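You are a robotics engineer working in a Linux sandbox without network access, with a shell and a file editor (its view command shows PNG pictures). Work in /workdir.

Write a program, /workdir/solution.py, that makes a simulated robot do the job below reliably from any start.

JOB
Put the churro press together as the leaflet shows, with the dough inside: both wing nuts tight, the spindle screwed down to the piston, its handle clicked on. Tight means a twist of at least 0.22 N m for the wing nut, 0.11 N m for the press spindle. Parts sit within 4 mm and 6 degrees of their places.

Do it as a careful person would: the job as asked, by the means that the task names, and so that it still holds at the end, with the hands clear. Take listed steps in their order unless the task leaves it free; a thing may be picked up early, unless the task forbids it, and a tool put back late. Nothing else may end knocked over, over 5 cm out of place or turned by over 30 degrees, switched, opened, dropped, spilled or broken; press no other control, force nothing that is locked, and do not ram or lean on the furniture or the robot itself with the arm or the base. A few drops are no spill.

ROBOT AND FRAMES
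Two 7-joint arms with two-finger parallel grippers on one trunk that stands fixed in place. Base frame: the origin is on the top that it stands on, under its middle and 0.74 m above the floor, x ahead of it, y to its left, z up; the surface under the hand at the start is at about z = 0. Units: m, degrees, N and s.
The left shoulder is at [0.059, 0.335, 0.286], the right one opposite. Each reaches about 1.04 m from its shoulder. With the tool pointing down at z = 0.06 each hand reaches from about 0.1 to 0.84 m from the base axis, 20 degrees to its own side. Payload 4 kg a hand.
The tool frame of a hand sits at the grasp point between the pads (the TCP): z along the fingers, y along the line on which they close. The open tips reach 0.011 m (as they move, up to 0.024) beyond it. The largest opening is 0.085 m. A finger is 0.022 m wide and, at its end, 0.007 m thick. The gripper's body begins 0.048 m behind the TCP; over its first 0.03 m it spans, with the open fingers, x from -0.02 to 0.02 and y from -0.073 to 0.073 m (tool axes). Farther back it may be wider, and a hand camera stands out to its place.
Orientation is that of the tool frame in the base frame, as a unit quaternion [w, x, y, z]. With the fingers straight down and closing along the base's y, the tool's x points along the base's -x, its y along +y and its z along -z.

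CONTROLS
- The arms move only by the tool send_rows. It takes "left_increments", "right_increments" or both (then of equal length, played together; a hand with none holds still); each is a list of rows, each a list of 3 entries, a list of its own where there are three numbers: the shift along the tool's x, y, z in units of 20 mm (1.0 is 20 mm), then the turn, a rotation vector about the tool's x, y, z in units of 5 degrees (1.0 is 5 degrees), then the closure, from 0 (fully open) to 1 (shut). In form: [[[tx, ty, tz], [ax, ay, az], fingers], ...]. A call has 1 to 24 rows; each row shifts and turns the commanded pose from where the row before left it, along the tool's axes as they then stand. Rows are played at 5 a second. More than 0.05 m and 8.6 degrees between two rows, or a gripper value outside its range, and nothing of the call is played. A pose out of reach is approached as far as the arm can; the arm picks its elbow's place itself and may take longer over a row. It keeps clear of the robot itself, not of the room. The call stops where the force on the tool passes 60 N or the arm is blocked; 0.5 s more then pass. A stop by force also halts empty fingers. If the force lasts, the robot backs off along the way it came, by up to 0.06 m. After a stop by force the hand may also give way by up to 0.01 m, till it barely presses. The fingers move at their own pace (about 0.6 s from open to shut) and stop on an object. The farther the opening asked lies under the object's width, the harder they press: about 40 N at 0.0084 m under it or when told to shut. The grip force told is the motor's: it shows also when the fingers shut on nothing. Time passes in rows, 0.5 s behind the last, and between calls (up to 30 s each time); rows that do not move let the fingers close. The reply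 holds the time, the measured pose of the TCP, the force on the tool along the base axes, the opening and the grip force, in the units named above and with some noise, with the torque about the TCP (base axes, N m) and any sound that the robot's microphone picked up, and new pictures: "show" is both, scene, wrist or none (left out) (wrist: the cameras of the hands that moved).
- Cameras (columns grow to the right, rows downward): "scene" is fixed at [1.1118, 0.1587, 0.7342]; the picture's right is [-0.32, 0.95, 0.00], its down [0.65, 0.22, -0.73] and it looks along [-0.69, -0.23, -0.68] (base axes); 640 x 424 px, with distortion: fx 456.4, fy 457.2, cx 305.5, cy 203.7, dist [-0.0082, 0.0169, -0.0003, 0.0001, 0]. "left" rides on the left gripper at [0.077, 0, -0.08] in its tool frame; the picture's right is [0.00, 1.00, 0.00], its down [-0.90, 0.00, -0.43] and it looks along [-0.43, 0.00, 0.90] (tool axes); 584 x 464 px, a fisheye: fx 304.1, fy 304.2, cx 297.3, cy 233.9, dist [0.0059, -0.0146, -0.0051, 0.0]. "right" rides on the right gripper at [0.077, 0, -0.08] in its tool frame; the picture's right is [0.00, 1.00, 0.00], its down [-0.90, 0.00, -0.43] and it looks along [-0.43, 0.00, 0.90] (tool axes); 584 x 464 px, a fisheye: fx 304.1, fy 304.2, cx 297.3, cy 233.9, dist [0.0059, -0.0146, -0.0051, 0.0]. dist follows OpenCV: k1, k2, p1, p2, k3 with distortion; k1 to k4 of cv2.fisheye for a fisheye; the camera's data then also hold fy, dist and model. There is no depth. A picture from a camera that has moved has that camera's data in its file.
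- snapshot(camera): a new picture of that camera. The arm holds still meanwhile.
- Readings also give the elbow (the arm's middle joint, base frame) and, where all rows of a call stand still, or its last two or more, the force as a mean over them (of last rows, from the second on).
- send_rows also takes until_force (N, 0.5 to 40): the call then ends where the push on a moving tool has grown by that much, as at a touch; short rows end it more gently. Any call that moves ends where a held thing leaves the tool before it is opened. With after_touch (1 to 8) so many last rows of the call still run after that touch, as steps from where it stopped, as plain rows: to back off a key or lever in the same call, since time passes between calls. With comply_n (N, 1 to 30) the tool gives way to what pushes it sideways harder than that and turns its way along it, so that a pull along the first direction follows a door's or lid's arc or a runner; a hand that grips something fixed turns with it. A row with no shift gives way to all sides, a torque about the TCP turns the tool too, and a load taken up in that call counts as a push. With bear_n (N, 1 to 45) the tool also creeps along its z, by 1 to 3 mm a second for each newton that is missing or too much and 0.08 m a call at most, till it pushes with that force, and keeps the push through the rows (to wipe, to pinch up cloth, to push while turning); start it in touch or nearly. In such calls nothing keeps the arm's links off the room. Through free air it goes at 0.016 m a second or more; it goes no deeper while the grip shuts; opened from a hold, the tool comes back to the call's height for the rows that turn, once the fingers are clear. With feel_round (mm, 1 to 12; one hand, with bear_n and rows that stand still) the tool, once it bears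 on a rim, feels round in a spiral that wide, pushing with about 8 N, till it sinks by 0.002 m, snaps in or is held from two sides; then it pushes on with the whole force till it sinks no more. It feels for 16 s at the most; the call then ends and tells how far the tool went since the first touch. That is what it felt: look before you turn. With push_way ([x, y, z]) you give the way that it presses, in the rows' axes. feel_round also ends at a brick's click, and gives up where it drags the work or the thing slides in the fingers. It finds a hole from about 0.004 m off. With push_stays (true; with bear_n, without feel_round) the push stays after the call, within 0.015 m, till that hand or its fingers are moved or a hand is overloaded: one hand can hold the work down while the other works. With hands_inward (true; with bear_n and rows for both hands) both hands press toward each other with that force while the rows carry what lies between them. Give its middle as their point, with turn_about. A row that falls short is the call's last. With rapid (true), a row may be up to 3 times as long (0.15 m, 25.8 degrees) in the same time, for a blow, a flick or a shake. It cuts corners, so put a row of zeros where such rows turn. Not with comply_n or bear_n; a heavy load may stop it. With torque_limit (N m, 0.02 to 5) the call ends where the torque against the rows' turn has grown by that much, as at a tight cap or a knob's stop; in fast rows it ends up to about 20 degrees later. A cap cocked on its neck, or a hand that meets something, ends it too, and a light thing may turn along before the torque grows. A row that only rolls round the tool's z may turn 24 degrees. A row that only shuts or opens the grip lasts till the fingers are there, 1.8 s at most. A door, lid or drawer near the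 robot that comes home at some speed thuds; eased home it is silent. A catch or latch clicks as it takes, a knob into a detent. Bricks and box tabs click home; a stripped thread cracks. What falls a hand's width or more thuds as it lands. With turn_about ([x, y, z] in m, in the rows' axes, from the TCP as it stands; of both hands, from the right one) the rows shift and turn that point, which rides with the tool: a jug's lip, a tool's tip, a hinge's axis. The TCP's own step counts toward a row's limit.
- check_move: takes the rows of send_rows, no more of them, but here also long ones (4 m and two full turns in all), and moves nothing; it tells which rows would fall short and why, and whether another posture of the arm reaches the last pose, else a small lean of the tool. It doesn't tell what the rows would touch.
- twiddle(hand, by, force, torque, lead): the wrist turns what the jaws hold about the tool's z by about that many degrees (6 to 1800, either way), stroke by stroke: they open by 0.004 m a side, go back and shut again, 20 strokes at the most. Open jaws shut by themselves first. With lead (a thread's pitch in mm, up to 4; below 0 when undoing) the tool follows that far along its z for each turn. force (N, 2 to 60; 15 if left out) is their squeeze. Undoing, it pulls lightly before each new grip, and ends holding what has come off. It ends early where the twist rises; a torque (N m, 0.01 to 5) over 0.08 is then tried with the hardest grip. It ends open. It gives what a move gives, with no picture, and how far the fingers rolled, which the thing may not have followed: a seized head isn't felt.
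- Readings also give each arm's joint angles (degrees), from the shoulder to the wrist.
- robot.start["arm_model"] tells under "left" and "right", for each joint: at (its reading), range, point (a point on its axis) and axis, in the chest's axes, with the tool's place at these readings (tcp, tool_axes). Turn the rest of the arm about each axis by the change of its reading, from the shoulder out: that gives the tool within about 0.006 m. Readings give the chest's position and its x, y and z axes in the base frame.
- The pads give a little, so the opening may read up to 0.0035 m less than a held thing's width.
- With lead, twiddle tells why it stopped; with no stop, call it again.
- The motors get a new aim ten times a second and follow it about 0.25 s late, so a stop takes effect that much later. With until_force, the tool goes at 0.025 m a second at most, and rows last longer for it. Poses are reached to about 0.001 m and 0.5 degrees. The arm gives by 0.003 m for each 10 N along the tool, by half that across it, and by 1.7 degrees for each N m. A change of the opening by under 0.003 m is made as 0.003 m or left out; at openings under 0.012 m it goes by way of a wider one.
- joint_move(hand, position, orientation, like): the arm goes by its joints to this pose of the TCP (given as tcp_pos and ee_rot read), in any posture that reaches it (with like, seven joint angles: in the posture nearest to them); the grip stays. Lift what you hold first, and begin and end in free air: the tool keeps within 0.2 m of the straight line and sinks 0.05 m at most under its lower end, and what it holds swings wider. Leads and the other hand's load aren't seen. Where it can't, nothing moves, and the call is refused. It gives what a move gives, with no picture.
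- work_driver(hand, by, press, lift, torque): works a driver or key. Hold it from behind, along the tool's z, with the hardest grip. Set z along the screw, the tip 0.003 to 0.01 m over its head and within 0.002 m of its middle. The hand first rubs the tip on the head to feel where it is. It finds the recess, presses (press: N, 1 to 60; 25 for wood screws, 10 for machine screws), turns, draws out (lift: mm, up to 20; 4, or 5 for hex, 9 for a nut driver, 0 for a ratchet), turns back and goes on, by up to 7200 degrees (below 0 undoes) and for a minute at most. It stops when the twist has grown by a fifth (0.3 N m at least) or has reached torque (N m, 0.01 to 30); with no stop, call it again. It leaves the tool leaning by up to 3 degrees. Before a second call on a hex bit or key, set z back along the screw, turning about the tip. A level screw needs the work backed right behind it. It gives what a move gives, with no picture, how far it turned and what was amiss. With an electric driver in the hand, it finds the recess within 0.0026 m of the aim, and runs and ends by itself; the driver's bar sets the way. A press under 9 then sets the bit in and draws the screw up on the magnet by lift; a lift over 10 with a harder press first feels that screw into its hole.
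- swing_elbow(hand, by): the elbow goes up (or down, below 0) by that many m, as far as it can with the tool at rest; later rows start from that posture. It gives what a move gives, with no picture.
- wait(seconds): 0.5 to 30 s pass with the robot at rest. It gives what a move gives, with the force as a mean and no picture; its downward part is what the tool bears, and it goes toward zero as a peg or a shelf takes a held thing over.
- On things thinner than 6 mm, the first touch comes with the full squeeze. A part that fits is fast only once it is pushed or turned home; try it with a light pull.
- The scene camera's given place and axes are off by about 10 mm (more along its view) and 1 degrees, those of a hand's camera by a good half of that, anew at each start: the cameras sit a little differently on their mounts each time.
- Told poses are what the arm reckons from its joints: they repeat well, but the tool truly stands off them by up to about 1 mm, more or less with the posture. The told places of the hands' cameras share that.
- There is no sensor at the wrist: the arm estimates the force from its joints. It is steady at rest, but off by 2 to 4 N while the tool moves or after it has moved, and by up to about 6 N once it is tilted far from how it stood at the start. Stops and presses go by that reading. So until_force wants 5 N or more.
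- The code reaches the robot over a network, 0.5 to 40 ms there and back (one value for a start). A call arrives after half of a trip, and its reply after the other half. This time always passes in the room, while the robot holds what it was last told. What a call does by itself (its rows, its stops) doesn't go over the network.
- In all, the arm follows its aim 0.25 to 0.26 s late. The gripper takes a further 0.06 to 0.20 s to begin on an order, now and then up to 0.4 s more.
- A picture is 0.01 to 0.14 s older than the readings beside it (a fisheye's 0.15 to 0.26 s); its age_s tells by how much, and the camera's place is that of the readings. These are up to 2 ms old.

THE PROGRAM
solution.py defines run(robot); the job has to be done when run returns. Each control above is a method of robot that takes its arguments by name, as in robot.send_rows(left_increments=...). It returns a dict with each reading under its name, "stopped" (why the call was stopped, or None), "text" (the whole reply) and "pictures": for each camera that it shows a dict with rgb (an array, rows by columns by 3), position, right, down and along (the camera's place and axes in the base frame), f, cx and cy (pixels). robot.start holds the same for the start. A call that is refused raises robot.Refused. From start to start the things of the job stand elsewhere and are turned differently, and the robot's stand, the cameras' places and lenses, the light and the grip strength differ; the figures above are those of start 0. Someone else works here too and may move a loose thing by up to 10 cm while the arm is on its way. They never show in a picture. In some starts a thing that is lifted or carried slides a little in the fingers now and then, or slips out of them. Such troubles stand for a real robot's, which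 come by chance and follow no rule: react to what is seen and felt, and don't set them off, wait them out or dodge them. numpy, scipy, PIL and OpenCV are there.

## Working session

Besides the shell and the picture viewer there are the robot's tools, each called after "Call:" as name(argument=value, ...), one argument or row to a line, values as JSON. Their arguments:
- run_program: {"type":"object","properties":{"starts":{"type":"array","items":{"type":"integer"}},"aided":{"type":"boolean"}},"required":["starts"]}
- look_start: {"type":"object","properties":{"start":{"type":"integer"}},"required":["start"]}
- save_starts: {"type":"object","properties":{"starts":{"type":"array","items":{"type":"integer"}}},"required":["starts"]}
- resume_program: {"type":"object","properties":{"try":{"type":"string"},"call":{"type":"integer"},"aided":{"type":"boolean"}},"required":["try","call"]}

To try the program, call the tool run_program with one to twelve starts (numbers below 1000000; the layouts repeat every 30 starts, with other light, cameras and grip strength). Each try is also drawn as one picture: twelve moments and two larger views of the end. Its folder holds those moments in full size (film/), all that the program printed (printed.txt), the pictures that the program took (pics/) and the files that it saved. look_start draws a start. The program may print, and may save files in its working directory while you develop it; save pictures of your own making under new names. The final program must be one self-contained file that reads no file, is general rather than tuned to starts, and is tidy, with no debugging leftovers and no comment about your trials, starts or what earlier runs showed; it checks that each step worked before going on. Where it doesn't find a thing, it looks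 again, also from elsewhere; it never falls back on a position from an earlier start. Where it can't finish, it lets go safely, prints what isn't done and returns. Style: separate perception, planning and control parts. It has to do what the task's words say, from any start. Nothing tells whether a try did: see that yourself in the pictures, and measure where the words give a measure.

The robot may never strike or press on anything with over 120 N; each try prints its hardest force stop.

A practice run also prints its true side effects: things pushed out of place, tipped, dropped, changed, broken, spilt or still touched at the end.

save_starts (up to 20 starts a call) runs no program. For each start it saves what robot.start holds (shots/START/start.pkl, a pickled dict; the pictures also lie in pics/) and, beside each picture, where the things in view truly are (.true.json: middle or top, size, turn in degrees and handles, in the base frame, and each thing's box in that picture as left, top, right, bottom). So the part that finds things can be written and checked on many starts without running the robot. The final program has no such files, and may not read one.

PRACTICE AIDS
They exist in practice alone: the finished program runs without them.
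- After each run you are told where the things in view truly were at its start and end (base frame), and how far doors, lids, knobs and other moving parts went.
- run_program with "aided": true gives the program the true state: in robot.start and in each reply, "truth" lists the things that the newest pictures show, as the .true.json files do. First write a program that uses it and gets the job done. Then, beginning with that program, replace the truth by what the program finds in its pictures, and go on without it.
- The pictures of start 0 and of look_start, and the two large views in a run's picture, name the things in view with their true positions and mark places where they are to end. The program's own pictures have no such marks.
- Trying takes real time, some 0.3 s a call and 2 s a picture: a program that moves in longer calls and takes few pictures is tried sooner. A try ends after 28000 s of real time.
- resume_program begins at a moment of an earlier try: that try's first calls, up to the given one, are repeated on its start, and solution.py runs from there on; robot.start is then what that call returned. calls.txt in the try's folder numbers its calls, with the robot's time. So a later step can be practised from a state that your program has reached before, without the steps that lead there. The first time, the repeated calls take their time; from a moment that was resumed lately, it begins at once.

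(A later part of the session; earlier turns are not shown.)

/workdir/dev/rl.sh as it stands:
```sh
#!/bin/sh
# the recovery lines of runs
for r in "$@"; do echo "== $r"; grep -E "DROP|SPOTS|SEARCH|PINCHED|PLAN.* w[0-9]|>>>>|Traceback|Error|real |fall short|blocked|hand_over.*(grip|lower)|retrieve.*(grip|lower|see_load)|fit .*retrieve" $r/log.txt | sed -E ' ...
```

Call:
run_program(
  starts=[72,73,74,75,76,77,78,79,80,81,82,83],
)

```text
start 72: the program ran to its end; ended at 696 s after 470 calls; force stops 0; side effects: none; picture: runs/035_start72/film.png
truly, at the start (base frame, m): churro press stand middle [0.488, -0.041, 0.103], turned 39.0 degrees; star nozzle middle [0.375, -0.191, 0.014], turned 45.0 degrees; press barrel middle [0.187, -0.166, 0.048], turned 45.0 degrees; churro dough plug middle [0.293, -0.272, 0.027], turned 45.0 degrees; press piston middle [0.269, -0.085, 0.028], turned 45.0 degrees; press crossbar middle [0.625, 0.156, 0.011], turned 47.0 degrees; wing nut middle [0.664, 0.072, 0.014], turned 47.0 degrees; wing nut middle [0.732, 0.145, 0.014], turned 47.0 degrees; press spindle middle [0.624, 0.286, 0.04], turned 47.0 degrees; press handle middle [0.553, 0.203, 0.014], turned 47.0 degrees; leaflet middle [0.215, 0.204, 0.133], turned 49.0 degrees; churro press tray middle [0.635, 0.181, 0.013], turned 47.0 degrees; churro press tray middle [0.279, -0.18, 0.006], turned 45.0 degrees
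truly, at the end (base frame, m): churro press stand middle [0.488, -0.041, 0.103], turned 39.0 degrees; press barrel middle [0.489, -0.041, 0.111], turned 68.0 degrees; press piston middle [0.488, -0.041, 0.152], turned 54.0 degrees; press crossbar middle [0.489, -0.041, 0.185], turned 39.0 degrees; wing nut middle [0.531, -0.006, 0.202], turned -81.0 degrees; wing nut middle [0.446, -0.075, 0.202], turned -15.0 degrees; press spindle middle [0.489, -0.041, 0.212], turned 56.0 degrees; press handle middle [0.489, -0.041, 0.246], turned 39.0 degrees
nozzle: done
barrel: done
dough: done
piston: done
crossbar: done
first wing nut: done
second wing nut: done
spindle: done
handle: done

start 73: the program ran to its end; ended at 734 s after 476 calls; force stops 0; side effects: none; picture: runs/035_start73/film.png
truly, at the start (base frame, m): churro press stand middle [0.523, -0.053, 0.103], turned 37.0 degrees; star nozzle middle [0.375, -0.191, 0.014], turned 45.0 degrees; press barrel middle [0.187, -0.166, 0.048], turned 45.0 degrees; churro dough plug middle [0.293, -0.272, 0.027], turned 45.0 degrees; press piston middle [0.269, -0.085, 0.028], turned 45.0 degrees; press crossbar middle [0.652, 0.145, 0.011], turned 42.0 degrees; wing nut middle [0.683, 0.059, 0.014], turned 42.0 degrees; wing nut middle [0.757, 0.126, 0.014], turned 42.0 degrees; press spindle middle [0.663, 0.276, 0.04], turned 42.0 degrees; press handle middle [0.584, 0.198, 0.014], turned 42.0 degrees; leaflet middle [0.212, 0.201, 0.133], turned 41.0 degrees; churro press tray middle [0.279, -0.18, 0.006], turned 45.0 degrees; churro press tray middle [0.664, 0.17, 0.013], turned 42.0 degrees
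truly, at the end (base frame, m): churro press stand middle [0.523, -0.061, 0.103], turned 32.0 degrees; press barrel middle [0.524, -0.062, 0.111], turned 61.0 degrees; press piston middle [0.524, -0.062, 0.152], turned 47.0 degrees; press crossbar middle [0.523, -0.062, 0.185], turned 32.0 degrees; wing nut middle [0.57, -0.032, 0.202], turned -71.0 degrees; wing nut middle [0.476, -0.09, 0.202], turned -26.0 degrees; press spindle middle [0.523, -0.062, 0.212], turned 45.0 degrees; press handle middle [0.523, -0.062, 0.246], turned 32.0 degrees
nozzle: done
barrel: done
dough: done
piston: done
crossbar: done
first wing nut: done
second wing nut: the stand is not where it was
second wing nut: done
spindle: done
handle: done

start 74: the program ran to its end; ended at 867 s after 500 calls; force stops 0; side effects: none; picture: runs/035_start74/film.png
truly, at the start (base frame, m): churro press stand middle [0.477, -0.03, 0.103], turned 42.0 degrees; star nozzle middle [0.375, -0.191, 0.014], turned 45.0 degrees; press barrel middle [0.187, -0.166, 0.048], turned 45.0 degrees; churro dough plug middle [0.293, -0.272, 0.027], turned 45.0 degrees; press piston middle [0.269, -0.085, 0.028], turned 45.0 degrees; press crossbar middle [0.631, 0.138, 0.011], turned 42.0 degrees; wing nut middle [0.663, 0.051, 0.014], turned 42.0 degrees; wing nut middle [0.736, 0.119, 0.014], turned 42.0 degrees; press spindle middle [0.64, 0.268, 0.04], turned 42.0 degrees; press handle middle [0.563, 0.19, 0.014], turned 42.0 degrees; leaflet middle [0.231, 0.208, 0.133], turned 43.0 degrees; churro press tray middle [0.279, -0.18, 0.006], turned 45.0 degrees; churro press tray middle [0.643, 0.162, 0.013], turned 42.0 degrees
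truly, at the end (base frame, m): churro press stand middle [0.476, -0.029, 0.103], turned 43.0 degrees; press barrel middle [0.477, -0.029, 0.111], turned 73.0 degrees; press piston middle [0.477, -0.029, 0.152], turned 58.0 degrees; press crossbar middle [0.477, -0.03, 0.185], turned 43.0 degrees; wing nut middle [0.517, 0.008, 0.202], turned -80.0 degrees; wing nut middle [0.436, -0.067, 0.202], turned 18.0 degrees; press spindle middle [0.477, -0.03, 0.212], turned -4.0 degrees; press handle middle [0.477, -0.03, 0.246], turned 43.0 degrees
nozzle: it slipped out of the fingers
nozzle: done
barrel: done
dough: done
piston: done
crossbar: it is not where it was
crossbar: it slipped out of the fingers
crossbar: done
first wing nut: done
second wing nut: done
spindle: done
handle: done

start 75: the program ran to its end; ended at 698 s after 411 calls; force stops 0; side effects: none; picture: runs/035_start75/film.png
truly, at the start (base frame, m): churro press stand middle [0.555, 0.02, 0.103], turned 90.0 degrees; star nozzle middle [0.6, -0.17, 0.014], turned 90.0 degrees; press barrel middle [0.45, -0.285, 0.048], turned 90.0 degrees; churro dough plug middle [0.6, -0.285, 0.027], turned 90.0 degrees; press piston middle [0.45, -0.17, 0.028], turned 90.0 degrees; press crossbar middle [0.547, 0.246, 0.011], turned 92.0 degrees; wing nut middle [0.633, 0.214, 0.014], turned 92.0 degrees; wing nut middle [0.63, 0.314, 0.014], turned 92.0 degrees; press spindle middle [0.454, 0.339, 0.04], turned 92.0 degrees; press handle middle [0.462, 0.229, 0.014], turned 92.0 degrees; leaflet middle [0.217, -0.038, 0.133], turned 92.0 degrees; churro press tray middle [0.525, -0.23, 0.006], turned 90.0 degrees; churro press tray middle [0.536, 0.271, 0.013], turned 92.0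 degrees
truly, at the end (base frame, m): churro press stand middle [0.555, 0.019, 0.103], turned 89.0 degrees; press barrel middle [0.557, 0.019, 0.111], turned 108.0 degrees; press piston middle [0.557, 0.02, 0.152], turned 74.0 degrees; press crossbar middle [0.556, 0.02, 0.185], turned 89.0 degrees; wing nut middle [0.556, 0.074, 0.202], turned 134.0 degrees; wing nut middle [0.555, -0.036, 0.202], turned 99.0 degrees; press spindle middle [0.556, 0.02, 0.212], turned 120.0 degrees; press handle middle [0.556, 0.02, 0.246], turned 89.0 degrees; salad spinner lid middle [0.355, 0.805, 0.255], turned to -0.0 degrees (shut 0.0, open 105.0); salad spinner crank middle [0.35, 0.859, 0.306], turned to -0.0 degrees (shut 0.0, open 360.0); small glass middle [0.12, 0.75, 0.17], turned 90.0 degrees; salad spinner basket middle [0.35, 0.805, 0.169], turned to -0.0 degrees (shut 0.0, open 360.0); salad spinner middle [0.341, 0.805, 0.187], turned 90.0 degrees; measuring jug middle [0.133, 0.836, 0.195], turned 110.0 degrees
truly, parts that move: salad spinner lid turns from 0 (shut) to 105 (open) degrees: -0 at the start, -0 to -0 on the way, -0 at the end; salad spinner crank turns from 0 (shut) to 360 (open) degrees: -0 at the start, -0 to -0 on the way, -0 at the end; salad spinner basket turns from 0 (shut) to 360 (open) degrees: -0 at the start, -0 to -0 on the way, -0 at the end
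nozzle: it slipped out of the fingers
nozzle: done
barrel: done
dough: it is not where it was
dough: done
piston: done
crossbar: done
first wing nut: done
second wing nut: done
spindle: done
handle: done

start 76: the program ran to its end; ended at 672 s after 425 calls; force stops 0; side effects: none; picture: runs/035_start76/film.png
truly, at the start (base frame, m): churro press stand middle [0.492, -0.024, 0.103], turned 52.0 degrees; star nozzle middle [0.375, -0.191, 0.014], turned 45.0 degrees; press barrel middle [0.187, -0.166, 0.048], turned 45.0 degrees; churro dough plug middle [0.293, -0.272, 0.027], turned 45.0 degrees; press piston middle [0.269, -0.085, 0.028], turned 45.0 degrees; press crossbar middle [0.659, 0.136, 0.011], turned 43.0 degrees; wing nut middle [0.692, 0.05, 0.014], turned 43.0 degrees; wing nut middle [0.765, 0.119, 0.014], turned 43.0 degrees; press spindle middle [0.666, 0.267, 0.04], turned 43.0 degrees; press handle middle [0.59, 0.188, 0.014], turned 43.0 degrees; leaflet middle [0.289, 0.285, 0.133], turned 42.0 degrees; churro press tray middle [0.67, 0.16, 0.013], turned 43.0 degrees; churro press tray middle [0.279, -0.18, 0.006], turned 45.0 degrees
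truly, at the end (base frame, m): churro press stand middle [0.492, -0.024, 0.103], turned 52.0 degrees; press barrel middle [0.493, -0.024, 0.111], turned 37.0 degrees; press piston middle [0.493, -0.025, 0.152], turned 142.0 degrees; press crossbar middle [0.493, -0.024, 0.185], turned -128.0 degrees; wing nut middle [0.526, 0.019, 0.202], turned -125.0 degrees; wing nut middle [0.458, -0.067, 0.202], turned -28.0 degrees; press spindle middle [0.493, -0.024, 0.212], turned 65.0 degrees; press handle middle [0.493, -0.024, 0.246], turned -129.0 degrees; leaflet middle [0.289, 0.285, 0.133], turned 42.0 degrees
nozzle: done
barrel: done
dough: done
piston: done
crossbar: done
first wing nut: done
second wing nut: done
spindle: done
handle: done

start 77: the program ran to its end; ended at 942 s after 603 calls; force stops 0; side effects: none; picture: runs/035_start77/film.png
truly, at the start (base frame, m): churro press stand middle [0.481, -0.031, 0.103], turned 39.0 degrees; star nozzle middle [0.375, -0.191, 0.014], turned 45.0 degrees; press barrel middle [0.187, -0.166, 0.048], turned 45.0 degrees; churro dough plug middle [0.293, -0.272, 0.027], turned 45.0 degrees; press piston middle [0.269, -0.085, 0.028], turned 45.0 degrees; press crossbar middle [0.629, 0.155, 0.011], turned 45.0 degrees; wing nut middle [0.665, 0.071, 0.014], turned 45.0 degrees; wing nut middle [0.735, 0.141, 0.014], turned 45.0 degrees; press spindle middle [0.633, 0.286, 0.04], turned 45.0 degrees; press handle middle [0.559, 0.205, 0.014], turned 45.0 degrees; leaflet middle [0.249, 0.221, 0.133], turned 44.0 degrees; churro press tray middle [0.279, -0.18, 0.006], turned 45.0 degrees; churro press tray middle [0.64, 0.18, 0.013], turned 45.0 degrees
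truly, at the end (base frame, m): churro press stand middle [0.481, -0.031, 0.103], turned 39.0 degrees; press barrel middle [0.482, -0.031, 0.111], turned 68.0 degrees; press piston middle [0.482, -0.032, 0.152], turned 54.0 degrees; press crossbar middle [0.481, -0.031, 0.185], turned 39.0 degrees; wing nut middle [0.524, 0.004, 0.202], turned -70.0 degrees; wing nut middle [0.438, -0.065, 0.202], turned -31.0 degrees; press spindle middle [0.609, 0.295, 0.026], turned 120.0 degrees; press handle middle [0.558, 0.205, 0.014], turned 45.0 degrees; leaflet middle [0.24, 0.229, 0.133], turned 43.0 degrees
truly, parts that move: salad spinner basket turns from 0 (shut) to 360 (open) degrees: -0 at the start, -0 to -0 on the way, -0 at the end; burger press plunger slides from 0 (shut) to 85 (open) mm: -0 at the start, -0 to -0 on the way, -0 at the end
nozzle: done
barrel: done
dough: it slipped out of the fingers
dough: done
piston: done
crossbar: done
first wing nut: done
second wing nut: done
spindle: it slipped out of the fingers
spindle: it is nowhere to be seen
spindle: it is not where it was
spindle: it is not where it was
spindle: it is not where it was
spindle: the fingers closed to 0.0 mm
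spindle: the fingers met something on their way in
Giving up: the spindle could not be fitted. Not done: spindle, handle

start 78: the program ran to its end; ended at 667 s after 425 calls; force stops 0; side effects: none; picture: runs/035_start78/film.png
truly, at the start (base frame, m): churro press stand middle [0.452, 0.077, 0.103], turned 132.0 degrees; star nozzle middle [0.615, -0.05, 0.014], turned 135.0 degrees; press barrel middle [0.59, -0.237, 0.048], turned 135.0 degrees; churro dough plug middle [0.696, -0.131, 0.027], turned 135.0 degrees; press piston middle [0.509, -0.156, 0.028], turned 135.0 degrees; press crossbar middle [0.273, 0.22, 0.011], turned 133.0 degrees; wing nut middle [0.359, 0.252, 0.014], turned 133.0 degrees; wing nut middle [0.291, 0.325, 0.014], turned 133.0 degrees; press spindle middle [0.143, 0.228, 0.04], turned 133.0 degrees; press handle middle [0.221, 0.151, 0.014], turned 133.0 degrees; leaflet middle [0.285, -0.257, 0.133], turned 138.0 degrees; churro press tray middle [0.605, -0.145, 0.006], turned 135.0 degrees; churro press tray middle [0.249, 0.231, 0.013], turned 133.0 degrees
truly, at the end (base frame, m): churro press stand middle [0.452, 0.077, 0.103], turned 132.0 degrees; star nozzle middle [0.453, 0.078, 0.073], turned -153.0 degrees; press barrel middle [0.453, 0.078, 0.111], turned 158.0 degrees; churro dough plug middle [0.451, 0.078, 0.106], turned 144.0 degrees; press piston middle [0.453, 0.079, 0.152], turned 146.0 degrees; press crossbar middle [0.453, 0.078, 0.185], turned 132.0 degrees; wing nut middle [0.489, 0.036, 0.202], turned 11.0 degrees; wing nut middle [0.416, 0.118, 0.202], turned -17.0 degrees; press spindle middle [0.453, 0.078, 0.212], turned 130.0 degrees; press handle middle [0.453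, 0.078, 0.246], turned 132.0 degrees; leaflet middle [0.285, -0.257, 0.133], turned 138.0 degrees
truly, parts that move: burger press plunger slides from 0 (shut) to 85 (open) mm: -0 at the start, -0 to -0 on the way, -0 at the end
nozzle: done
barrel: done
dough: done
piston: done
crossbar: done
first wing nut: done
second wing nut: done
spindle: done
handle: done

start 79: the program ran to its end; ended at 651 s after 421 calls; force stops 0; side effects: none; picture: runs/035_start79/film.png
truly, at the start (base frame, m): churro press stand middle [0.486, -0.025, 0.103], turned 43.0 degrees; star nozzle middle [0.375, -0.191, 0.014], turned 45.0 degrees; press barrel middle [0.187, -0.166, 0.048], turned 45.0 degrees; churro dough plug middle [0.293, -0.272, 0.027], turned 45.0 degrees; press piston middle [0.269, -0.085, 0.028], turned 45.0 degrees; press crossbar middle [0.651, 0.144, 0.011], turned 39.0 degrees; wing nut middle [0.678, 0.056, 0.014], turned 39.0 degrees; wing nut middle [0.755, 0.119, 0.014], turned 39.0 degrees; press spindle middle [0.668, 0.274, 0.04], turned 39.0 degrees; press handle middle [0.586, 0.2, 0.014], turned 39.0 degrees; leaflet middle [0.214, 0.21, 0.133], turned 42.0 degrees; churro press tray middle [0.279, -0.18, 0.006], turned 45.0 degrees; churro press tray middle [0.664, 0.167, 0.013], turned 39.0 degrees
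truly, at the end (base frame, m): churro press stand middle [0.486, -0.025, 0.103], turned 43.0 degrees; press barrel middle [0.486, -0.025, 0.111], turned 73.0 degrees; press piston middle [0.487, -0.025, 0.152], turned 58.0 degrees; press crossbar middle [0.486, -0.025, 0.185], turned 43.0 degrees; wing nut middle [0.526, 0.012, 0.202], turned -64.0 degrees; wing nut middle [0.445, -0.062, 0.202], turned -30.0 degrees; press spindle middle [0.486, -0.025, 0.212], turned 52.0 degrees; press handle middle [0.486, -0.025, 0.246], turned 43.0 degrees
nozzle: done
barrel: done
dough: done
piston: done
crossbar: done
first wing nut: done
second wing nut: done
spindle: done
handle: it is not where it was
handle: done

start 80: the program ran to its end; ended at 739 s after 441 calls; force stops 0; side effects: none; picture: runs/035_start80/film.png
truly, at the start (base frame, m): churro press stand middle [0.602, -0.081, 0.103], turned -82.0 degrees; star nozzle middle [0.6, -0.27, 0.014], turned 90.0 degrees; press barrel middle [0.45, -0.385, 0.048], turned 90.0 degrees; churro dough plug middle [0.6, -0.385, 0.027], turned 90.0 degrees; press piston middle [0.45, -0.27, 0.028], turned 90.0 degrees; press crossbar middle [0.563, 0.152, 0.011], turned 88.0 degrees; wing nut middle [0.647, 0.114, 0.014], turned 88.0 degrees; wing nut middle [0.65, 0.214, 0.014], turned 88.0 degrees; press spindle middle [0.476, 0.25, 0.04], turned 88.0 degrees; press handle middle [0.478, 0.14, 0.014], turned 88.0 degrees; churro press tray middle [0.525, -0.33, 0.006], turned 90.0 degrees; churro press tray middle [0.554, 0.178, 0.013], turned 88.0 degrees; leaflet middle [0.205, -0.036, 0.133], turned 86.0 degrees
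truly, at the end (base frame, m): churro press stand middle [0.602, -0.081, 0.103], turned -82.0 degrees; press barrel middle [0.603, -0.08, 0.111], turned 113.0 degrees; press piston middle [0.603, -0.08, 0.152], turned 98.0 degrees; press crossbar middle [0.603, -0.08, 0.185], turned 98.0 degrees; wing nut middle [0.61, -0.135, 0.202], turned 100.0 degrees; wing nut middle [0.594, -0.026, 0.202], turned 118.0 degrees; press spindle middle [0.603, -0.08, 0.212], turned 111.0 degrees; press handle middle [0.603, -0.08, 0.246], turned 98.0 degrees; salad spinner lid middle [0.355, 0.705, 0.255], turned to -0.0 degrees (shut 0.0, open 105.0); salad spinner crank middle [0.35, 0.759, 0.306], turned to -0.0 degrees (shut 0.0, open 360.0); salad spinner basket middle [0.35, 0.705, 0.169], turned to -0.0 degrees (shut 0.0, open 360.0); salad spinner middle [0.341, 0.705, 0.187], turned 90.0 degrees; small glass middle [0.12, 0.65, 0.17], turned 90.0 degrees; measuring jug middle [0.134, 0.736, 0.195], turned 110.0 degrees; burger press plunger middle [0.64, 0.67, 0.302], slid to -0.0 (shut 0.0, open 0.085)
truly, parts that move: salad spinner lid turns from 0 (shut) to 105 (open) degrees: -0 at the start, -0 to -0 on the way, -0 at the end; salad spinner crank turns from 0 (shut) to 360 (open) degrees: -0 at the start, -0 to -0 on the way, -0 at the end; salad spinner basket turns from 0 (shut) to 360 (open) degrees: -0 at the start, -0 to -0 on the way, -0 at the end; burger press plunger slides from 0 (shut) to 85 (open) mm: -0 at the start, -0 to -0 on the way, -0 at the end
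nozzle: done
barrel: done
dough: done
piston: done
crossbar: done
first wing nut: done
second wing nut: done
spindle: done
handle: done

start 81: the program ran to its end; ended at 683 s after 431 calls; force stops 0; side effects: none; picture: runs/035_start81/film.png
truly, at the start (base frame, m): churro press stand middle [0.473, -0.057, 0.103], turned -46.0 degrees; star nozzle middle [0.375, -0.191, 0.014], turned 45.0 degrees; press barrel middle [0.187, -0.166, 0.048], turned 45.0 degrees; churro dough plug middle [0.293, -0.272, 0.027], turned 45.0 degrees; press piston middle [0.269, -0.085, 0.028], turned 45.0 degrees; press crossbar middle [0.618, 0.148, 0.011], turned 34.0 degrees; wing nut middle [0.637, 0.058, 0.014], turned 34.0 degrees; wing nut middle [0.719, 0.115, 0.014], turned 34.0 degrees; press spindle middle [0.645, 0.276, 0.04], turned 34.0 degrees; press handle middle [0.557, 0.21, 0.014], turned 34.0 degrees; churro press tray middle [0.633, 0.17, 0.013], turned 34.0 degrees; leaflet middle [0.239, 0.218, 0.133], turned 46.0 degrees; churro press tray middle [0.279, -0.18, 0.006], turned 45.0 degrees
truly, at the end (base frame, m): churro press stand middle [0.473, -0.056, 0.103], turned -46.0 degrees; press barrel middle [0.473, -0.055, 0.111], turned 15.0 degrees; press piston middle [0.472, -0.056, 0.152], turned 30.0 degrees; press crossbar middle [0.472, -0.055, 0.185], turned -46.0 degrees; wing nut middle [0.511, -0.095, 0.202], turned -79.0 degrees; wing nut middle [0.435, -0.017, 0.202], turned -74.0 degrees; press spindle middle [0.472, -0.055, 0.212], turned 50.0 degrees; press handle middle [0.472, -0.055, 0.246], turned -46.0 degrees
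nozzle: done
barrel: done
dough: done
piston: done
crossbar: done
first wing nut: it is not where it was
first wing nut: done
second wing nut: done
spindle: done
handle: done

start 82: the program ran to its end; ended at 752 s after 442 calls; force stops 0; side effects: none; picture: runs/035_start82/film.png
truly, at the start (base frame, m): churro press stand middle [0.424, -0.035, 0.103], turned 45.0 degrees; star nozzle middle [0.339, -0.226, 0.014], turned 45.0 degrees; press barrel middle [0.152, -0.202, 0.048], turned 45.0 degrees; churro dough plug middle [0.258, -0.308, 0.027], turned 45.0 degrees; press piston middle [0.233, -0.12, 0.028], turned 45.0 degrees; press crossbar middle [0.588, 0.132, 0.011], turned 40.0 degrees; wing nut middle [0.615, 0.044, 0.014], turned 40.0 degrees; wing nut middle [0.692, 0.108, 0.014], turned 40.0 degrees; press spindle middle [0.603, 0.262, 0.04], turned 40.0 degrees; press handle middle [0.522, 0.188, 0.014], turned 40.0 degrees; leaflet middle [0.221, 0.216, 0.133], turned 52.0 degrees; churro press tray middle [0.244, -0.216, 0.006], turned 45.0 degrees; churro press tray middle [0.6, 0.156, 0.013], turned 40.0 degrees
truly, at the end (base frame, m): churro press stand middle [0.425, -0.035, 0.103], turned 45.0 degrees; press barrel middle [0.425, -0.036, 0.111], turned -32.0 degrees; press piston middle [0.425, -0.036, 0.152], turned 44.0 degrees; press crossbar middle [0.425, -0.036, 0.185], turned -135.0 degrees; wing nut middle [0.464, 0.003, 0.202], turned -75.0 degrees; wing nut middle [0.386, -0.074, 0.202], turned -75.0 degrees; press spindle middle [0.425, -0.036, 0.212], turned 56.0 degrees; press handle middle [0.425, -0.036, 0.246], turned 45.0 degrees
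nozzle: done
barrel: it slipped out of the fingers
barrel: done
dough: done
piston: done
crossbar: done
first wing nut: done
second wing nut: done
spindle: done
handle: done

start 83: the program ran to its end; ended at 659 s after 408 calls; force stops 0; side effects: none; picture: runs/035_start83/film.png
truly, at the start (base frame, m): churro press stand middle [0.48, -0.036, 0.103], turned 41.0 degrees; star nozzle middle [0.375, -0.191, 0.014], turned 45.0 degrees; press barrel middle [0.187, -0.166, 0.048], turned 45.0 degrees; churro dough plug middle [0.293, -0.272, 0.027], turned 45.0 degrees; press piston middle [0.269, -0.085, 0.028], turned 45.0 degrees; press crossbar middle [0.647, 0.127, 0.011], turned 43.0 degrees; wing nut middle [0.679, 0.041, 0.014], turned 43.0 degrees; wing nut middle [0.753, 0.109, 0.014], turned 43.0 degrees; press spindle middle [0.655, 0.258, 0.04], turned 43.0 degrees; press handle middle [0.578, 0.179, 0.014], turned 43.0 degrees; leaflet middle [0.2, 0.188, 0.133], turned 46.0 degrees; churro press tray middle [0.279, -0.18, 0.006], turned 45.0 degrees; churro press tray middle [0.659, 0.151, 0.013], turned 43.0 degrees
truly, at the end (base frame, m): churro press stand middle [0.48, -0.036, 0.103], turned 41.0 degrees; press barrel middle [0.481, -0.036, 0.111], turned 71.0 degrees; press piston middle [0.481, -0.036, 0.152], turned 57.0 degrees; press crossbar middle [0.48, -0.036, 0.185], turned 41.0 degrees; wing nut middle [0.521, 0.001, 0.202], turned -78.0 degrees; wing nut middle [0.438, -0.072, 0.202], turned -14.0 degrees; press spindle middle [0.48, -0.036, 0.212], turned 54.0 degrees; press handle middle [0.48, -0.036, 0.246], turned 41.0 degrees
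nozzle: done
barrel: done
dough: done
piston: done
crossbar: done
first wing nut: done
second wing nut: done
spindle: done
handle: done
```

```bash
cd /workdir; W=190 dev/rl.sh runs/035_start77 | sed -n '/second wing nut: done/,$p'
```

```text
>>>> second wing nut: done
>>>> spindle: it slipped out of the fingers
SPOTS [[633, 287], [600, 303], [480, -32], [493, 147], [493, 287], [493, 427], [633, 147]] leaflet [(array([209., 255.]), 42)] []
SEARCH 3 views 4 tiles at [633. 287.   4.] -> None 13s
SEARCH 3 views 4 tiles at [600. 303.   4.] -> None 14s
SEARCH 3 views 24 tiles at [482. -32.  81.] -> None 41s
SEARCH 3 views 4 tiles at [493. 147.   4.] -> None 12s
SEARCH 3 views 4 tiles at [493. 287.   4.] -> None 14s
SEARCH 3 views 4 tiles at [493. 427.   4.] -> None 14s
SEARCH 3 views 4 tiles at [633. 147.   4.] -> None 13s
SEARCH 3 views 4 tiles at [633. 427.   4.] -> None 14s
SEARCH 3 views 4 tiles at [773. 147.   4.] -> None 14s
SEARCH 3 views 4 tiles at [773. 287.   4.] -> None 15s
SEARCH 3 views 4 tiles at [773. 427.   4.] -> None 14s
>>>> spindle: it is nowhere to be seen
437 check_move left left hand would fall short: row 12, 13 (row 12: the arm would meet the robot's body; short by 0.004 m and 0.0 degrees; no clear posture reaches the la
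438 check_move left left hand would fall short: row 13 (row 13: the arm would meet the robot's body; short by 0.031 m and 0.0 degrees; no clear posture reaches the last p
439 check_move left left hand would fall short: row 9, 10, 11, 12, 13 (row 9: the arm would meet the robot's body; short by 0.031 m and 0.0 degrees; no clear posture reac
440 check_move left left hand would fall short: row 12, 13 (row 12: the arm would meet the robot's body; short by 0.01 m and 0.0 degrees; no clear posture reaches the las
441 check_move left left hand would fall short: row 9, 10, 11, 12, 13 (row 9: the arm would meet the robot's body; short by 0.03 m and 0.0 degrees; no clear posture reach
442 check_move left left hand would fall short: row 9, 10, 11, 12, 13 (row 9: the arm would meet the robot's body; short by 0.021 m and 0.0 degrees; no clear posture reac
443 check_move left left hand would fall short: row 12, 13 (row 12: the arm would meet the robot's body; short by 0.027 m and 0.0 degrees; no clear posture reaches the la
444 check_move left left hand would fall short: row 12, 13, 14 (row 12: the arm would meet the robot's body; short by 0.038 m and 0.0 degrees; no clear posture reaches th
445 check_move left left hand would fall short: row 14, 15, 16 (row 14: the arm would meet the robot's body; short by 0.007 m and 0.0 degrees; no clear posture reaches th
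446 check_move left left hand would fall short: row 13, 14 (row 13: the arm would meet the robot's body; short by 0.019 m and 0.0 degrees; no clear posture reaches the la
447 check_move left left hand would fall short: row 16, 17, 18 (row 16: the arm would meet the robot's body; short by 0.036 m and 0.0 degrees; no clear posture reaches th
448 check_move left left hand would fall short: row 14, 15 (row 14: the arm would meet the robot's body; short by 0.027 m and 0.0 degrees; no clear posture reaches the la
449 check_move left left hand would fall short: row 16, 17, 18, 19, 20 (row 16: the arm would meet the robot's body; short by 0.04 m and 0.0 degrees; no clear posture rea
450 check_move left left hand would fall short: row 16, 17 (row 16: the arm would meet the robot's body; short by 0.004 m and 0.0 degrees; no clear posture reaches the la
451 check_move left left hand would fall short: row 17, 18, 19, 20, 21, 22 (row 17: the arm would meet the robot's body; short by 0.005 m and 2.0 degrees; no clear postur
452 check_move left left hand would fall short: row 20, 21, 22, 23, 24 (row 20: the arm would meet the robot's body; short by 0.006 m and 0.0 degrees; no clear posture re
453 check_move left left hand would fall short: row 18, 19 (row 18: the arm would meet the robot's body; short by 0.021 m and 0.0 degrees; no clear posture reaches the la
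454 check_move left left hand would fall short: row 10, 11, 12, 13 (row 10: the arm would meet the robot's body; short by 0.036 m and 0.0 degrees; no clear posture reache
455 check_move left left hand would fall short: row 12, 13 (row 12: the arm would meet the robot's body; short by 0.004 m and 0.0 degrees; no clear posture reaches the la
456 check_move left left hand would fall short: row 9, 10, 11, 12, 13 (row 9: the arm would meet the robot's body; short by 0.039 m and 0.0 degrees; no clear posture reac
457 check_move left left hand would fall short: row 9, 10, 11, 12, 13 (row 9: the arm would meet the robot's body; short by 0.028 m and 0.0 degrees; no clear posture reac
458 check_move left left hand would fall short: row 12, 13 (row 12: the arm would meet the robot's body; short by 0.031 m and 0.0 degrees; no clear posture reaches the la
459 check_move left left hand would fall short: row 12, 13 (row 12: the arm would meet the robot's body; short by 0.033 m and 0.0 degrees; no clear posture reaches the la
460 check_move left left hand would fall short: row 11, 12, 13, 14 (row 11: the arm would meet the robot's body; short by 0.024 m and 0.0 degrees; no clear posture reache
461 check_move left left hand would fall short: row 13, 14, 15 (row 13: the arm would meet the robot's body; short by 0.028 m and 0.0 degrees; no clear posture reaches th
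462 check_move left left hand would fall short: row 10, 11, 12, 13 (row 10: the arm would meet the robot's body; short by 0.011 m and 0.0 degrees; no clear posture reache
463 check_move left left hand would fall short: row 19, 20, 21 (row 19: the arm would meet the robot's body; short by 0.038 m and 0.0 degrees; no clear posture reaches th
464 check_move left left hand would fall short: row 16, 17 (row 16: the arm would meet the robot's body; short by 0.01 m and 0.0 degrees; no clear posture reaches the las
465 check_move left left hand would fall short: row 12, 13, 14, 15 (row 12: the arm would meet the robot's body; short by 0.006 m and 0.0 degrees; no clear posture reache
466 check_move left left hand would fall short: row 19 (row 19: the arm would meet the robot's body; short by 0.039 m and 0.0 degrees; no clear posture reaches the last p
467 check_move left left hand would fall short: row 13, 14, 15, 16 (row 13: the arm would meet the robot's body; short by 0.013 m and 0.0 degrees; no clear posture reache
468 check_move left left hand would fall short: row 18, 19, 20, 21 (row 18: the arm would meet the robot's body; short by 0.006 m and 0.0 degrees; no clear posture reache
469 check_move left left hand would fall short: row 20, 21, 22, 23 (row 20: the arm would meet the robot's body; short by 0.005 m and 0.0 degrees; no clear posture reache
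470 check_move left left hand would fall short: row 13 (row 13: the arm would meet the robot's body; short by 0.031 m and 0.0 degrees; no clear posture reaches the last p
471 check_move left left hand would fall short: row 17, 18 (row 17: the arm would meet the robot's body; short by 0.004 m and 0.0 degrees; no clear posture reaches the la
478 check_move left left hand would fall short: row 12, 13 (row 12: the arm would meet the robot's body; short by 0.011 m and 0.0 degrees; no clear posture reaches the la
479 check_move left left hand would fall short: row 13 (row 13: the arm would meet the robot's body; short by 0.031 m and 0.0 degrees; no clear posture reaches the last p
480 check_move left left hand would fall short: row 9, 10, 11, 12, 13 (row 9: the arm would meet the robot's body; short by 0.031 m and 0.0 degrees; no clear posture reac
481 check_move left left hand would fall short: row 12, 13 (row 12: the arm would meet the robot's body; short by 0.009 m and 0.0 degrees; no clear posture reaches the la
482 check_move left left hand would fall short: row 9, 10, 11, 12, 13 (row 9: the arm would meet the robot's body; short by 0.03 m and 0.0 degrees; no clear posture reach
483 check_move left left hand would fall short: row 9, 10, 11, 12, 13 (row 9: the arm would meet the robot's body; short by 0.018 m and 0.0 degrees; no clear posture reac
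484 check_move left left hand would fall short: row 12, 13 (row 12: the arm would meet the robot's body; short by 0.026 m and 0.0 degrees; no clear posture reaches the la
485 check_move left left hand would fall short: row 12, 13, 14 (row 12: the arm would meet the robot's body; short by 0.037 m and 0.0 degrees; no clear posture reaches th
486 check_move left left hand would fall short: row 14, 15, 16 (row 14: the arm would meet the robot's body; short by 0.009 m and 0.0 degrees; no clear posture reaches th
487 check_move left left hand would fall short: row 13, 14 (row 13: the arm would meet the robot's body; short by 0.018 m and 0.0 degrees; no clear posture reaches the la
488 check_move left left hand would fall short: row 16, 17, 18 (row 16: the arm would meet the robot's body; short by 0.036 m and 0.0 degrees; no clear posture reaches th
489 check_move left left hand would fall short: row 14, 15 (row 14: the arm would meet the robot's body; short by 0.027 m and 0.0 degrees; no clear posture reaches the la
490 check_move left left hand would fall short: row 16, 17, 18, 19, 20 (row 16: the arm would meet the robot's body; short by 0.039 m and 0.0 degrees; no clear posture re
491 check_move left left hand would fall short: row 17 (row 17: the arm would meet the robot's body; short by 0.039 m and 0.0 degrees; no clear posture reaches the last p
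492 check_move left left hand would fall short: row 17, 18, 19, 20, 21, 22 (row 17: the arm would meet the robot's body; short by 0.005 m and 2.0 degrees; no clear postur
493 check_move left left hand would fall short: row 20, 21, 22, 23, 24 (row 20: the arm would meet the robot's body; short by 0.004 m and 0.0 degrees; no clear posture re
494 check_move left left hand would fall short: row 18, 19 (row 18: the arm would meet the robot's body; short by 0.02 m and 0.0 degrees; no clear posture reaches the las
495 check_move left left hand would fall short: row 10, 11, 12, 13 (row 10: the arm would meet the robot's body; short by 0.036 m and 0.0 degrees; no clear posture reache
496 check_move left left hand would fall short: row 12, 13 (row 12: the arm would meet the robot's body; short by 0.005 m and 0.0 degrees; no clear posture reaches the la
497 check_move left left hand would fall short: row 9, 10, 11, 12, 13 (row 9: the arm would meet the robot's body; short by 0.037 m and 0.0 degrees; no clear posture reac
498 check_move left left hand would fall short: row 9, 10, 11, 12, 13 (row 9: the arm would meet the robot's body; short by 0.028 m and 0.0 degrees; no clear posture reac
499 check_move left left hand would fall short: row 12, 13 (row 12: the arm would meet the robot's body; short by 0.028 m and 0.0 degrees; no clear posture reaches the la
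500 check_move left left hand would fall short: row 12, 13 (row 12: the arm would meet the robot's body; short by 0.033 m and 0.0 degrees; no clear posture reaches the la
501 check_move left left hand would fall short: row 11, 12, 13, 14 (row 11: the arm would meet the robot's body; short by 0.022 m and 0.0 degrees; no clear posture reache
502 check_move left left hand would fall short: row 13, 14, 15 (row 13: the arm would meet the robot's body; short by 0.027 m and 0.0 degrees; no clear posture reaches th
503 check_move left left hand would fall short: row 10, 11, 12, 13 (row 10: the arm would meet the robot's body; short by 0.011 m and 0.0 degrees; no clear posture reache
504 check_move left left hand would fall short: row 19, 20, 21 (row 19: the arm would meet the robot's body; short by 0.038 m and 0.0 degrees; no clear posture reaches th
505 check_move left left hand would fall short: row 16, 17 (row 16: the arm would meet the robot's body; short by 0.01 m and 0.0 degrees; no clear posture reaches the las
506 check_move left left hand would fall short: row 12, 13, 14, 15 (row 12: the arm would meet the robot's body; short by 0.007 m and 0.0 degrees; no clear posture reache
507 check_move left left hand would fall short: row 19 (row 19: the arm would meet the robot's body; short by 0.039 m and 0.0 degrees; no clear posture reaches the last p
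508 check_move left left hand would fall short: row 13, 14, 15, 16 (row 13: the arm would meet the robot's body; short by 0.013 m and 0.0 degrees; no clear posture reache
509 check_move left left hand would fall short: row 18, 19, 20, 21 (row 18: the arm would meet the robot's body; short by 0.007 m and 0.0 degrees; no clear posture reache
510 check_move left left hand would fall short: row 20, 21, 22, 23 (row 20: the arm would meet the robot's body; short by 0.006 m and 0.0 degrees; no clear posture reache
511 check_move left left hand would fall short: row 13 (row 13: the arm would meet the robot's body; short by 0.036 m and 0.0 degrees; no clear posture reaches the last p
512 check_move left left hand would fall short: row 17, 18 (row 17: the arm would meet the robot's body; short by 0.004 m and 0.0 degrees; no clear posture reaches the la
>>>> spindle: it is not where it was
519 check_move left left hand would fall short: row 5, 6, 7, 8, 9 (row 5: the arm would meet the robot's body; short by 0.001 m and 4.0 degrees; no clear posture reaches 
520 check_move left left hand would fall short: row 5, 6, 7, 8, 9, 10, 11 (row 5: the arm would meet the robot's body; short by 0.0 m and 4.0 degrees; no clear posture re
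521 check_move left left hand would fall short: row 7, 8, 9 (row 7: the arm would meet the robot's body; short by 0.008 m and 0.0 degrees; no clear posture reaches the la
522 check_move left left hand would fall short: row 5, 6, 7, 8, 9, 10, 11, 12, 13 (row 5: the arm would meet the robot's body; short by 0.0 m and 4.0 degrees; no clear po
523 check_move left left hand would fall short: row 5, 6, 7, 8, 9, 10, 11, 12, 13, 14, 15 (row 5: the arm would meet the robot's body; short by 0.0 m and 4.0 degrees; no 
524 check_move left left hand would fall short: row 10, 11 (row 10: the arm would meet the robot's body; short by 0.029 m and 0.0 degrees; no clear posture reaches the la
525 check_move left left hand would fall short: row 5, 6, 7, 8, 9, 10, 11, 12, 13, 14, 15, 16, 17 (row 5: the arm would meet the robot's body; short by 0.0 m and 4.0 degr
526 check_move left left hand would fall short: row 5, 6, 7, 8, 9, 10, 11, 12, 13, 14, 15, 16, 17, 18, 19 (row 5: the arm would meet the robot's body; short by 0.0 m and 
527 check_move left left hand would fall short: row 11, 12, 13 (row 11: the arm would meet the robot's body; short by 0.008 m and 0.0 degrees; no clear posture reaches th
528 check_move left left hand would fall short: row 5, 6, 7, 8, 9, 10, 11, 12, 13, 14, 15, 16, 17, 18, 19, 20 (row 5: the arm would meet the robot's body; short by 0.0 m 
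529 check_move left left hand would fall short: row 14, 15 (row 14: the arm would meet the robot's body; short by 0.019 m and 0.0 degrees; no clear posture reaches the la
530 check_move left left hand would fall short: row 5, 6, 7, 8, 9, 10, 11, 12, 13, 14, 15, 16, 17, 18, 19, 20, 21, 22 (row 5: the arm would meet the robot's body; short b
531 check_move left left hand would fall short: row 15, 16, 17 (row 15: the arm would meet the robot's body; short by 0.006 m and 0.0 degrees; no clear posture reaches th
532 check_move left left hand would fall short: row 5, 6, 7, 8, 9, 10, 11, 12, 13, 14, 15, 16, 17, 18, 19, 20, 21, 22, 23, 24 (row 5: the arm would meet the robot's body;
533 check_move left left hand would fall short: row 5, 6, 7, 8, 9, 10 (row 5: the arm would meet the robot's body; short by 0.001 m and 4.0 degrees; no clear posture reac
534 check_move left left hand would fall short: row 5, 6, 7, 8, 9, 10, 11, 12 (row 5: the arm would meet the robot's body; short by 0.001 m and 4.0 degrees; no clear post
535 check_move left left hand would fall short: row 3, 4, 5, 6, 7, 8, 9, 10, 11, 12, 13 (row 3: the arm would meet the robot's body; short by 0.0 m and 14.0 degrees; no c
536 check_move left left hand would fall short: row 5, 6, 7, 8, 9, 10, 11, 12, 13, 14 (row 5: the arm would meet the robot's body; short by 0.0 m and 3.0 degrees; no clea
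537 check_move left left hand would fall short: row 6, 7, 8, 9, 10 (row 6: the arm would meet the robot's body; short by 0.001 m and 3.0 degrees; no clear posture reaches
538 check_move left left hand would fall short: row 16, 17, 18, 19 (row 16: the arm would meet the robot's body; short by 0.0 m and 5.0 degrees; no clear posture reaches 
539 check_move left left hand would fall short: row 5, 6, 7, 8, 9, 10, 11, 12, 13, 14, 15, 16 (row 5: the arm would meet the robot's body; short by 0.0 m and 4.0 degrees;
540 check_move left left hand would fall short: row 5, 6, 7, 8, 9, 10, 11, 12, 13, 14, 15, 16, 17, 18 (row 5: the arm would meet the robot's body; short by 0.0 m and 3.0 
541 check_move left left hand would fall short: row 7, 8, 9, 10, 11, 12 (row 7: the arm would meet the robot's body; short by 0.001 m and 4.0 degrees; no clear posture re
542 check_move left left hand would fall short: row 5, 6, 7, 8, 9, 10, 11, 12, 13, 14, 15, 16, 17, 18, 19, 20 (row 5: the arm would meet the robot's body; short by 0.0 m 
543 check_move left left hand would fall short: row 9, 10, 11, 12, 13, 14 (row 9: the arm would meet the robot's body; short by 0.0 m and 5.0 degrees; no clear posture re
544 check_move left left hand would fall short: row 5, 6, 7, 8, 9, 10, 11, 12, 13, 14, 15, 16, 17, 18, 19, 20, 21 (row 5: the arm would meet the robot's body; short by 0.
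545 check_move left left hand would fall short: row 10, 11, 12, 13, 14, 15, 16 (row 10: the arm would meet the robot's body; short by 0.0 m and 4.0 degrees; no clear post
546 check_move left left hand would fall short: row 5, 6, 7, 8, 9, 10, 11, 12, 13, 14, 15, 16, 17, 18, 19, 20, 21, 22, 23 (row 5: the arm would meet the robot's body; sho
547 check_move left left hand would fall short: row 5, 6, 7, 8 (row 5: the arm would meet the robot's body; short by 0.0 m and 6.0 degrees; no clear posture reaches the l
>>>> spindle: it is not where it was
>>>> spindle: it is not where it was
>>>> spindle: the fingers closed to 0.0 mm
>>>> spindle: the fingers met something on their way in
>>>> Giving up: the spindle could not be fitted. Not done: spindle, handle
real 2401
```

```bash
cd /workdir; sed -n '/first wing nut: done/,/second wing nut: done/p' runs/035_start73/log.txt | grep -v "screw.roll\|set_fingers\|take.search\|survey" | cut -c1-190 | head -50
```

```text
>>>> first wing nut: done
273 check_move left every row is in reach
      PLAN left cost 4.1 of 6 best 4.1 tilt 16 yaw -135 at [753. 121.  32.] way 135
274 t374 L travel.follow.play 24  p[752.6, 120.3, 151.7] y-136 J7 -53 J3 56 e0.44 F[1.1, -0.6, 1.0] T-0.19 g40.3/0.1  
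275 t375 L travel.follow.play 2  p[752.5, 120.7, 149.7] y-136 J7 -53 J3 56 e0.44 F[1.0, 0.5, 0.4] T-0.24 g40.3/0.1  
276 t377 L fit_part.take.raise_elbow swing_elbow  p[753.2, 120.9, 150.3] y-136 J7 -65 J3 16 e0.48 F[2.8, 0.0, 0.3] T-0.23 g40.3/0.1  
277 snapshot left take.look
278 check_move left every row is in reach
      PLAN left cost 4.3 of 6 best 4.3 tilt 24 yaw -136 at [753. 117.  33.] way 150
279 t380 L travel.follow.play 8  p[752.7, 116.9, 61.7] y-136 J7 -73 J3 19 e0.46 F[1.8, 0.4, 1.9] T-0.18 g40.3/0.0  
280 snapshot left take.look
      fit fit_part.take nut q0.87 at[759.5, 123.3, 4.7] h43.7 tilt0.0 moved[-0.6, -0.1, 0.5] 
281 t381 L move.follow.play 3  p[751.9, 116.5, 55.3] y-136 J7 -73 J3 18 e0.46 F[2.0, 0.9, 0.7] T-0.3 g40.3/0.1  
282 t383 L reach_in.lower.play 7 until_force=8 p[752.4, 116.2, 32.8] y-136 J7 -74 J3 19 e0.45 F[1.8, -1.1, 1.2] T-0.05 g40.3/0.1  
284 snapshot left take.look
      fit take.see_load nut q0.74 at[761.1, 122.2, 4.7] h-136.8 tilt0.1 moved[-0.5, 1.5, -0.0] 
      fit take.see_load nut q0.75 at[760.6, 121.8, 1.0] h-137.5 tilt1.0 moved[0.2, 1.4, -3.7] 
285 t389 L travel.follow.play 18  p[470.6, -89.0, 263.1] y-171 J7 -69 J3 12 e0.64 F[1.9, 0.7, 0.3] T-0.28 g16.8/39.7  
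286 snapshot left look_at_press.look
      fit see_stand.fitted stand q0.97 at[525.7, -55.8, -1.0] h37.5 tilt0.2 moved[0.3, -1.2, -1.0] 
      fit line_up.see_load nut q0.78 at[482.1, -88.6, 234.6] h-172.3 tilt0.2 moved[-0.9, -0.3, -0.1] 
      fit line_up.see_load nut q0.85 at[481.8, -88.9, 232.3] h-174.1 tilt0.6 moved[-0.5, -0.1, -2.4] 
287 t390 L move.follow.play 3  p[469.9, -88.9, 252.2] y-171 J7 -70 J3 12 e0.64 F[1.0, 0.6, -1.1] T-0.29 g16.8/40.1  
288 t391 L move.follow.play 3  p[470.1, -88.9, 244.8] y-171 J7 -70 J3 12 e0.64 F[-0.2, -0.7, 2.6] T-0.2 g16.8/39.0  
289 snapshot left look_at_press.look
      fit see_stand.fitted stand q0.94 at[525.5, -55.6, -0.5] h37.5 tilt0.4 moved[-0.2, 0.3, -0.5] 
      fit line_up.see_load nut q0.72 at[481.6, -88.3, 216.1] h-172.3 tilt0.3 moved[0.0, -0.2, -0.2] 
      fit line_up.see_load nut q0.80 at[481.1, -88.5, 213.5] h-174.2 tilt0.3 moved[0.5, -0.1, -2.7] 
290 t392 L move.follow.play 3  p[469.9, -87.9, 237.9] y-171 J7 -71 J3 12 e0.64 F[-0.1, -0.6, 1.7] T-0.15 g16.8/39.5  
291 t394 L put_in.lower.play 6 until_force=7 p[470.2, -87.6, 232.3] y-171 J7 -71 J3 12 e0.64 F[-0.3, 1.8, 0.9] T-0.19 g16.8/40.1 stopped in row 4 (left hand): the force on the tool changed b
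292 t411 L put_in.press.play 3 bear_n=10 feel_round=4 p[463.9, -91.1, 227.6] y-172 J7 -72 J3 12 e0.64 F[-4.4, -4.6, 8.0] T-0.32 g16.1/40.0  the left tool went since the first touch: [-0.0059
294 t414 L withdraw.rise.play 3  p[467.9, -83.9, 262.3] y-172 J7 -70 J3 12 e0.65 F[1.5, 1.4, 1.4] T-0.39 g40.9/0.1  
295 t414 L withdraw.rise.go_by_joints joint_move  p[468.0, -84.0, 262.0] y-172 J7 -70 J3 12 e0.65 F[1.5, 1.3, 1.4] T-0.38 g40.9/0.1  
296 snapshot left look_at_press.look
      fit see_stand.fitted stand q0.51 at[525.5, -62.6, -0.6] h34.5 tilt0.1 moved[-4.2, -5.6, -0.6] 
      fit see_stand.fitted stand q0.21 at[543.1, -55.5, 0.1] h119.2 tilt0.0 moved[-1.8, 2.0, 0.1] 
      fit see_stand.fitted stand q0.37 at[533.6, -54.0, 0.0] h39.8 tilt0.0 moved[-0.2, -4.7, 0.0] 
>>>> second wing nut: the stand is not where it was
298 t417 L free_hand.rise.play 4  p[467.5, -83.9, 313.4] y-172 J7 -67 J3 12 e0.65 F[1.8, 1.2, 2.1] T-0.4 g50.8/0.1  
299 t418 L free_hand.rise.go_by_joints joint_move  p[467.5, -84.0, 313.6] y-172 J7 -67 J3 12 e0.65 F[1.3, 0.3, 0.3] T-0.34 g50.8/0.0  
300 snapshot left look_at_press.look
      fit see_stand.fitted stand q0.55 at[526.3, -60.7, -0.0] h37.2 tilt0.1 moved[-2.5, -4.5, -0.0] 
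      fit see_stand.fitted stand q0.31 at[535.4, -54.2, 0.2] h123.1 tilt0.0 moved[3.0, 1.9, 0.2] 
      fit see_stand.fitted stand q0.96 at[524.8, -64.5, -0.4] h32.5 tilt0.2 moved[1.1, -1.9, -0.4] 
      fit confirm.see_part nut q0.86 at[477.8, -91.9, 199.6] h-178.9 tilt0.2 moved[0.7, -1.4, 0.4] 
301 t421 L travel.follow.play 9  p[477.7, -91.6, 254.8] y-179 J7 -45 J3 3 e0.60 F[-0.1, -0.3, 1.1] T-0.1 g40.9/0.2  
302 snapshot left look_at_press.look
      fit see_stand.fitted stand q0.97 at[523.3, -60.6, -0.6] h32.8 tilt0.0 moved[0.9, 4.1, -0.6] 
      fit grip_on_press.see_part nut q0.78 at[477.5, -90.4, 199.4] h-178.3 tilt0.1 moved[-0.9, 1.4, 0.0] 
303 t422 L move.follow.play 3  p[477.0, -90.0, 248.5] y-178 J7 -46 J3 3 e0.60 F[0.4, 0.3, 0.7] T-0.11 g40.9/0.0  
```

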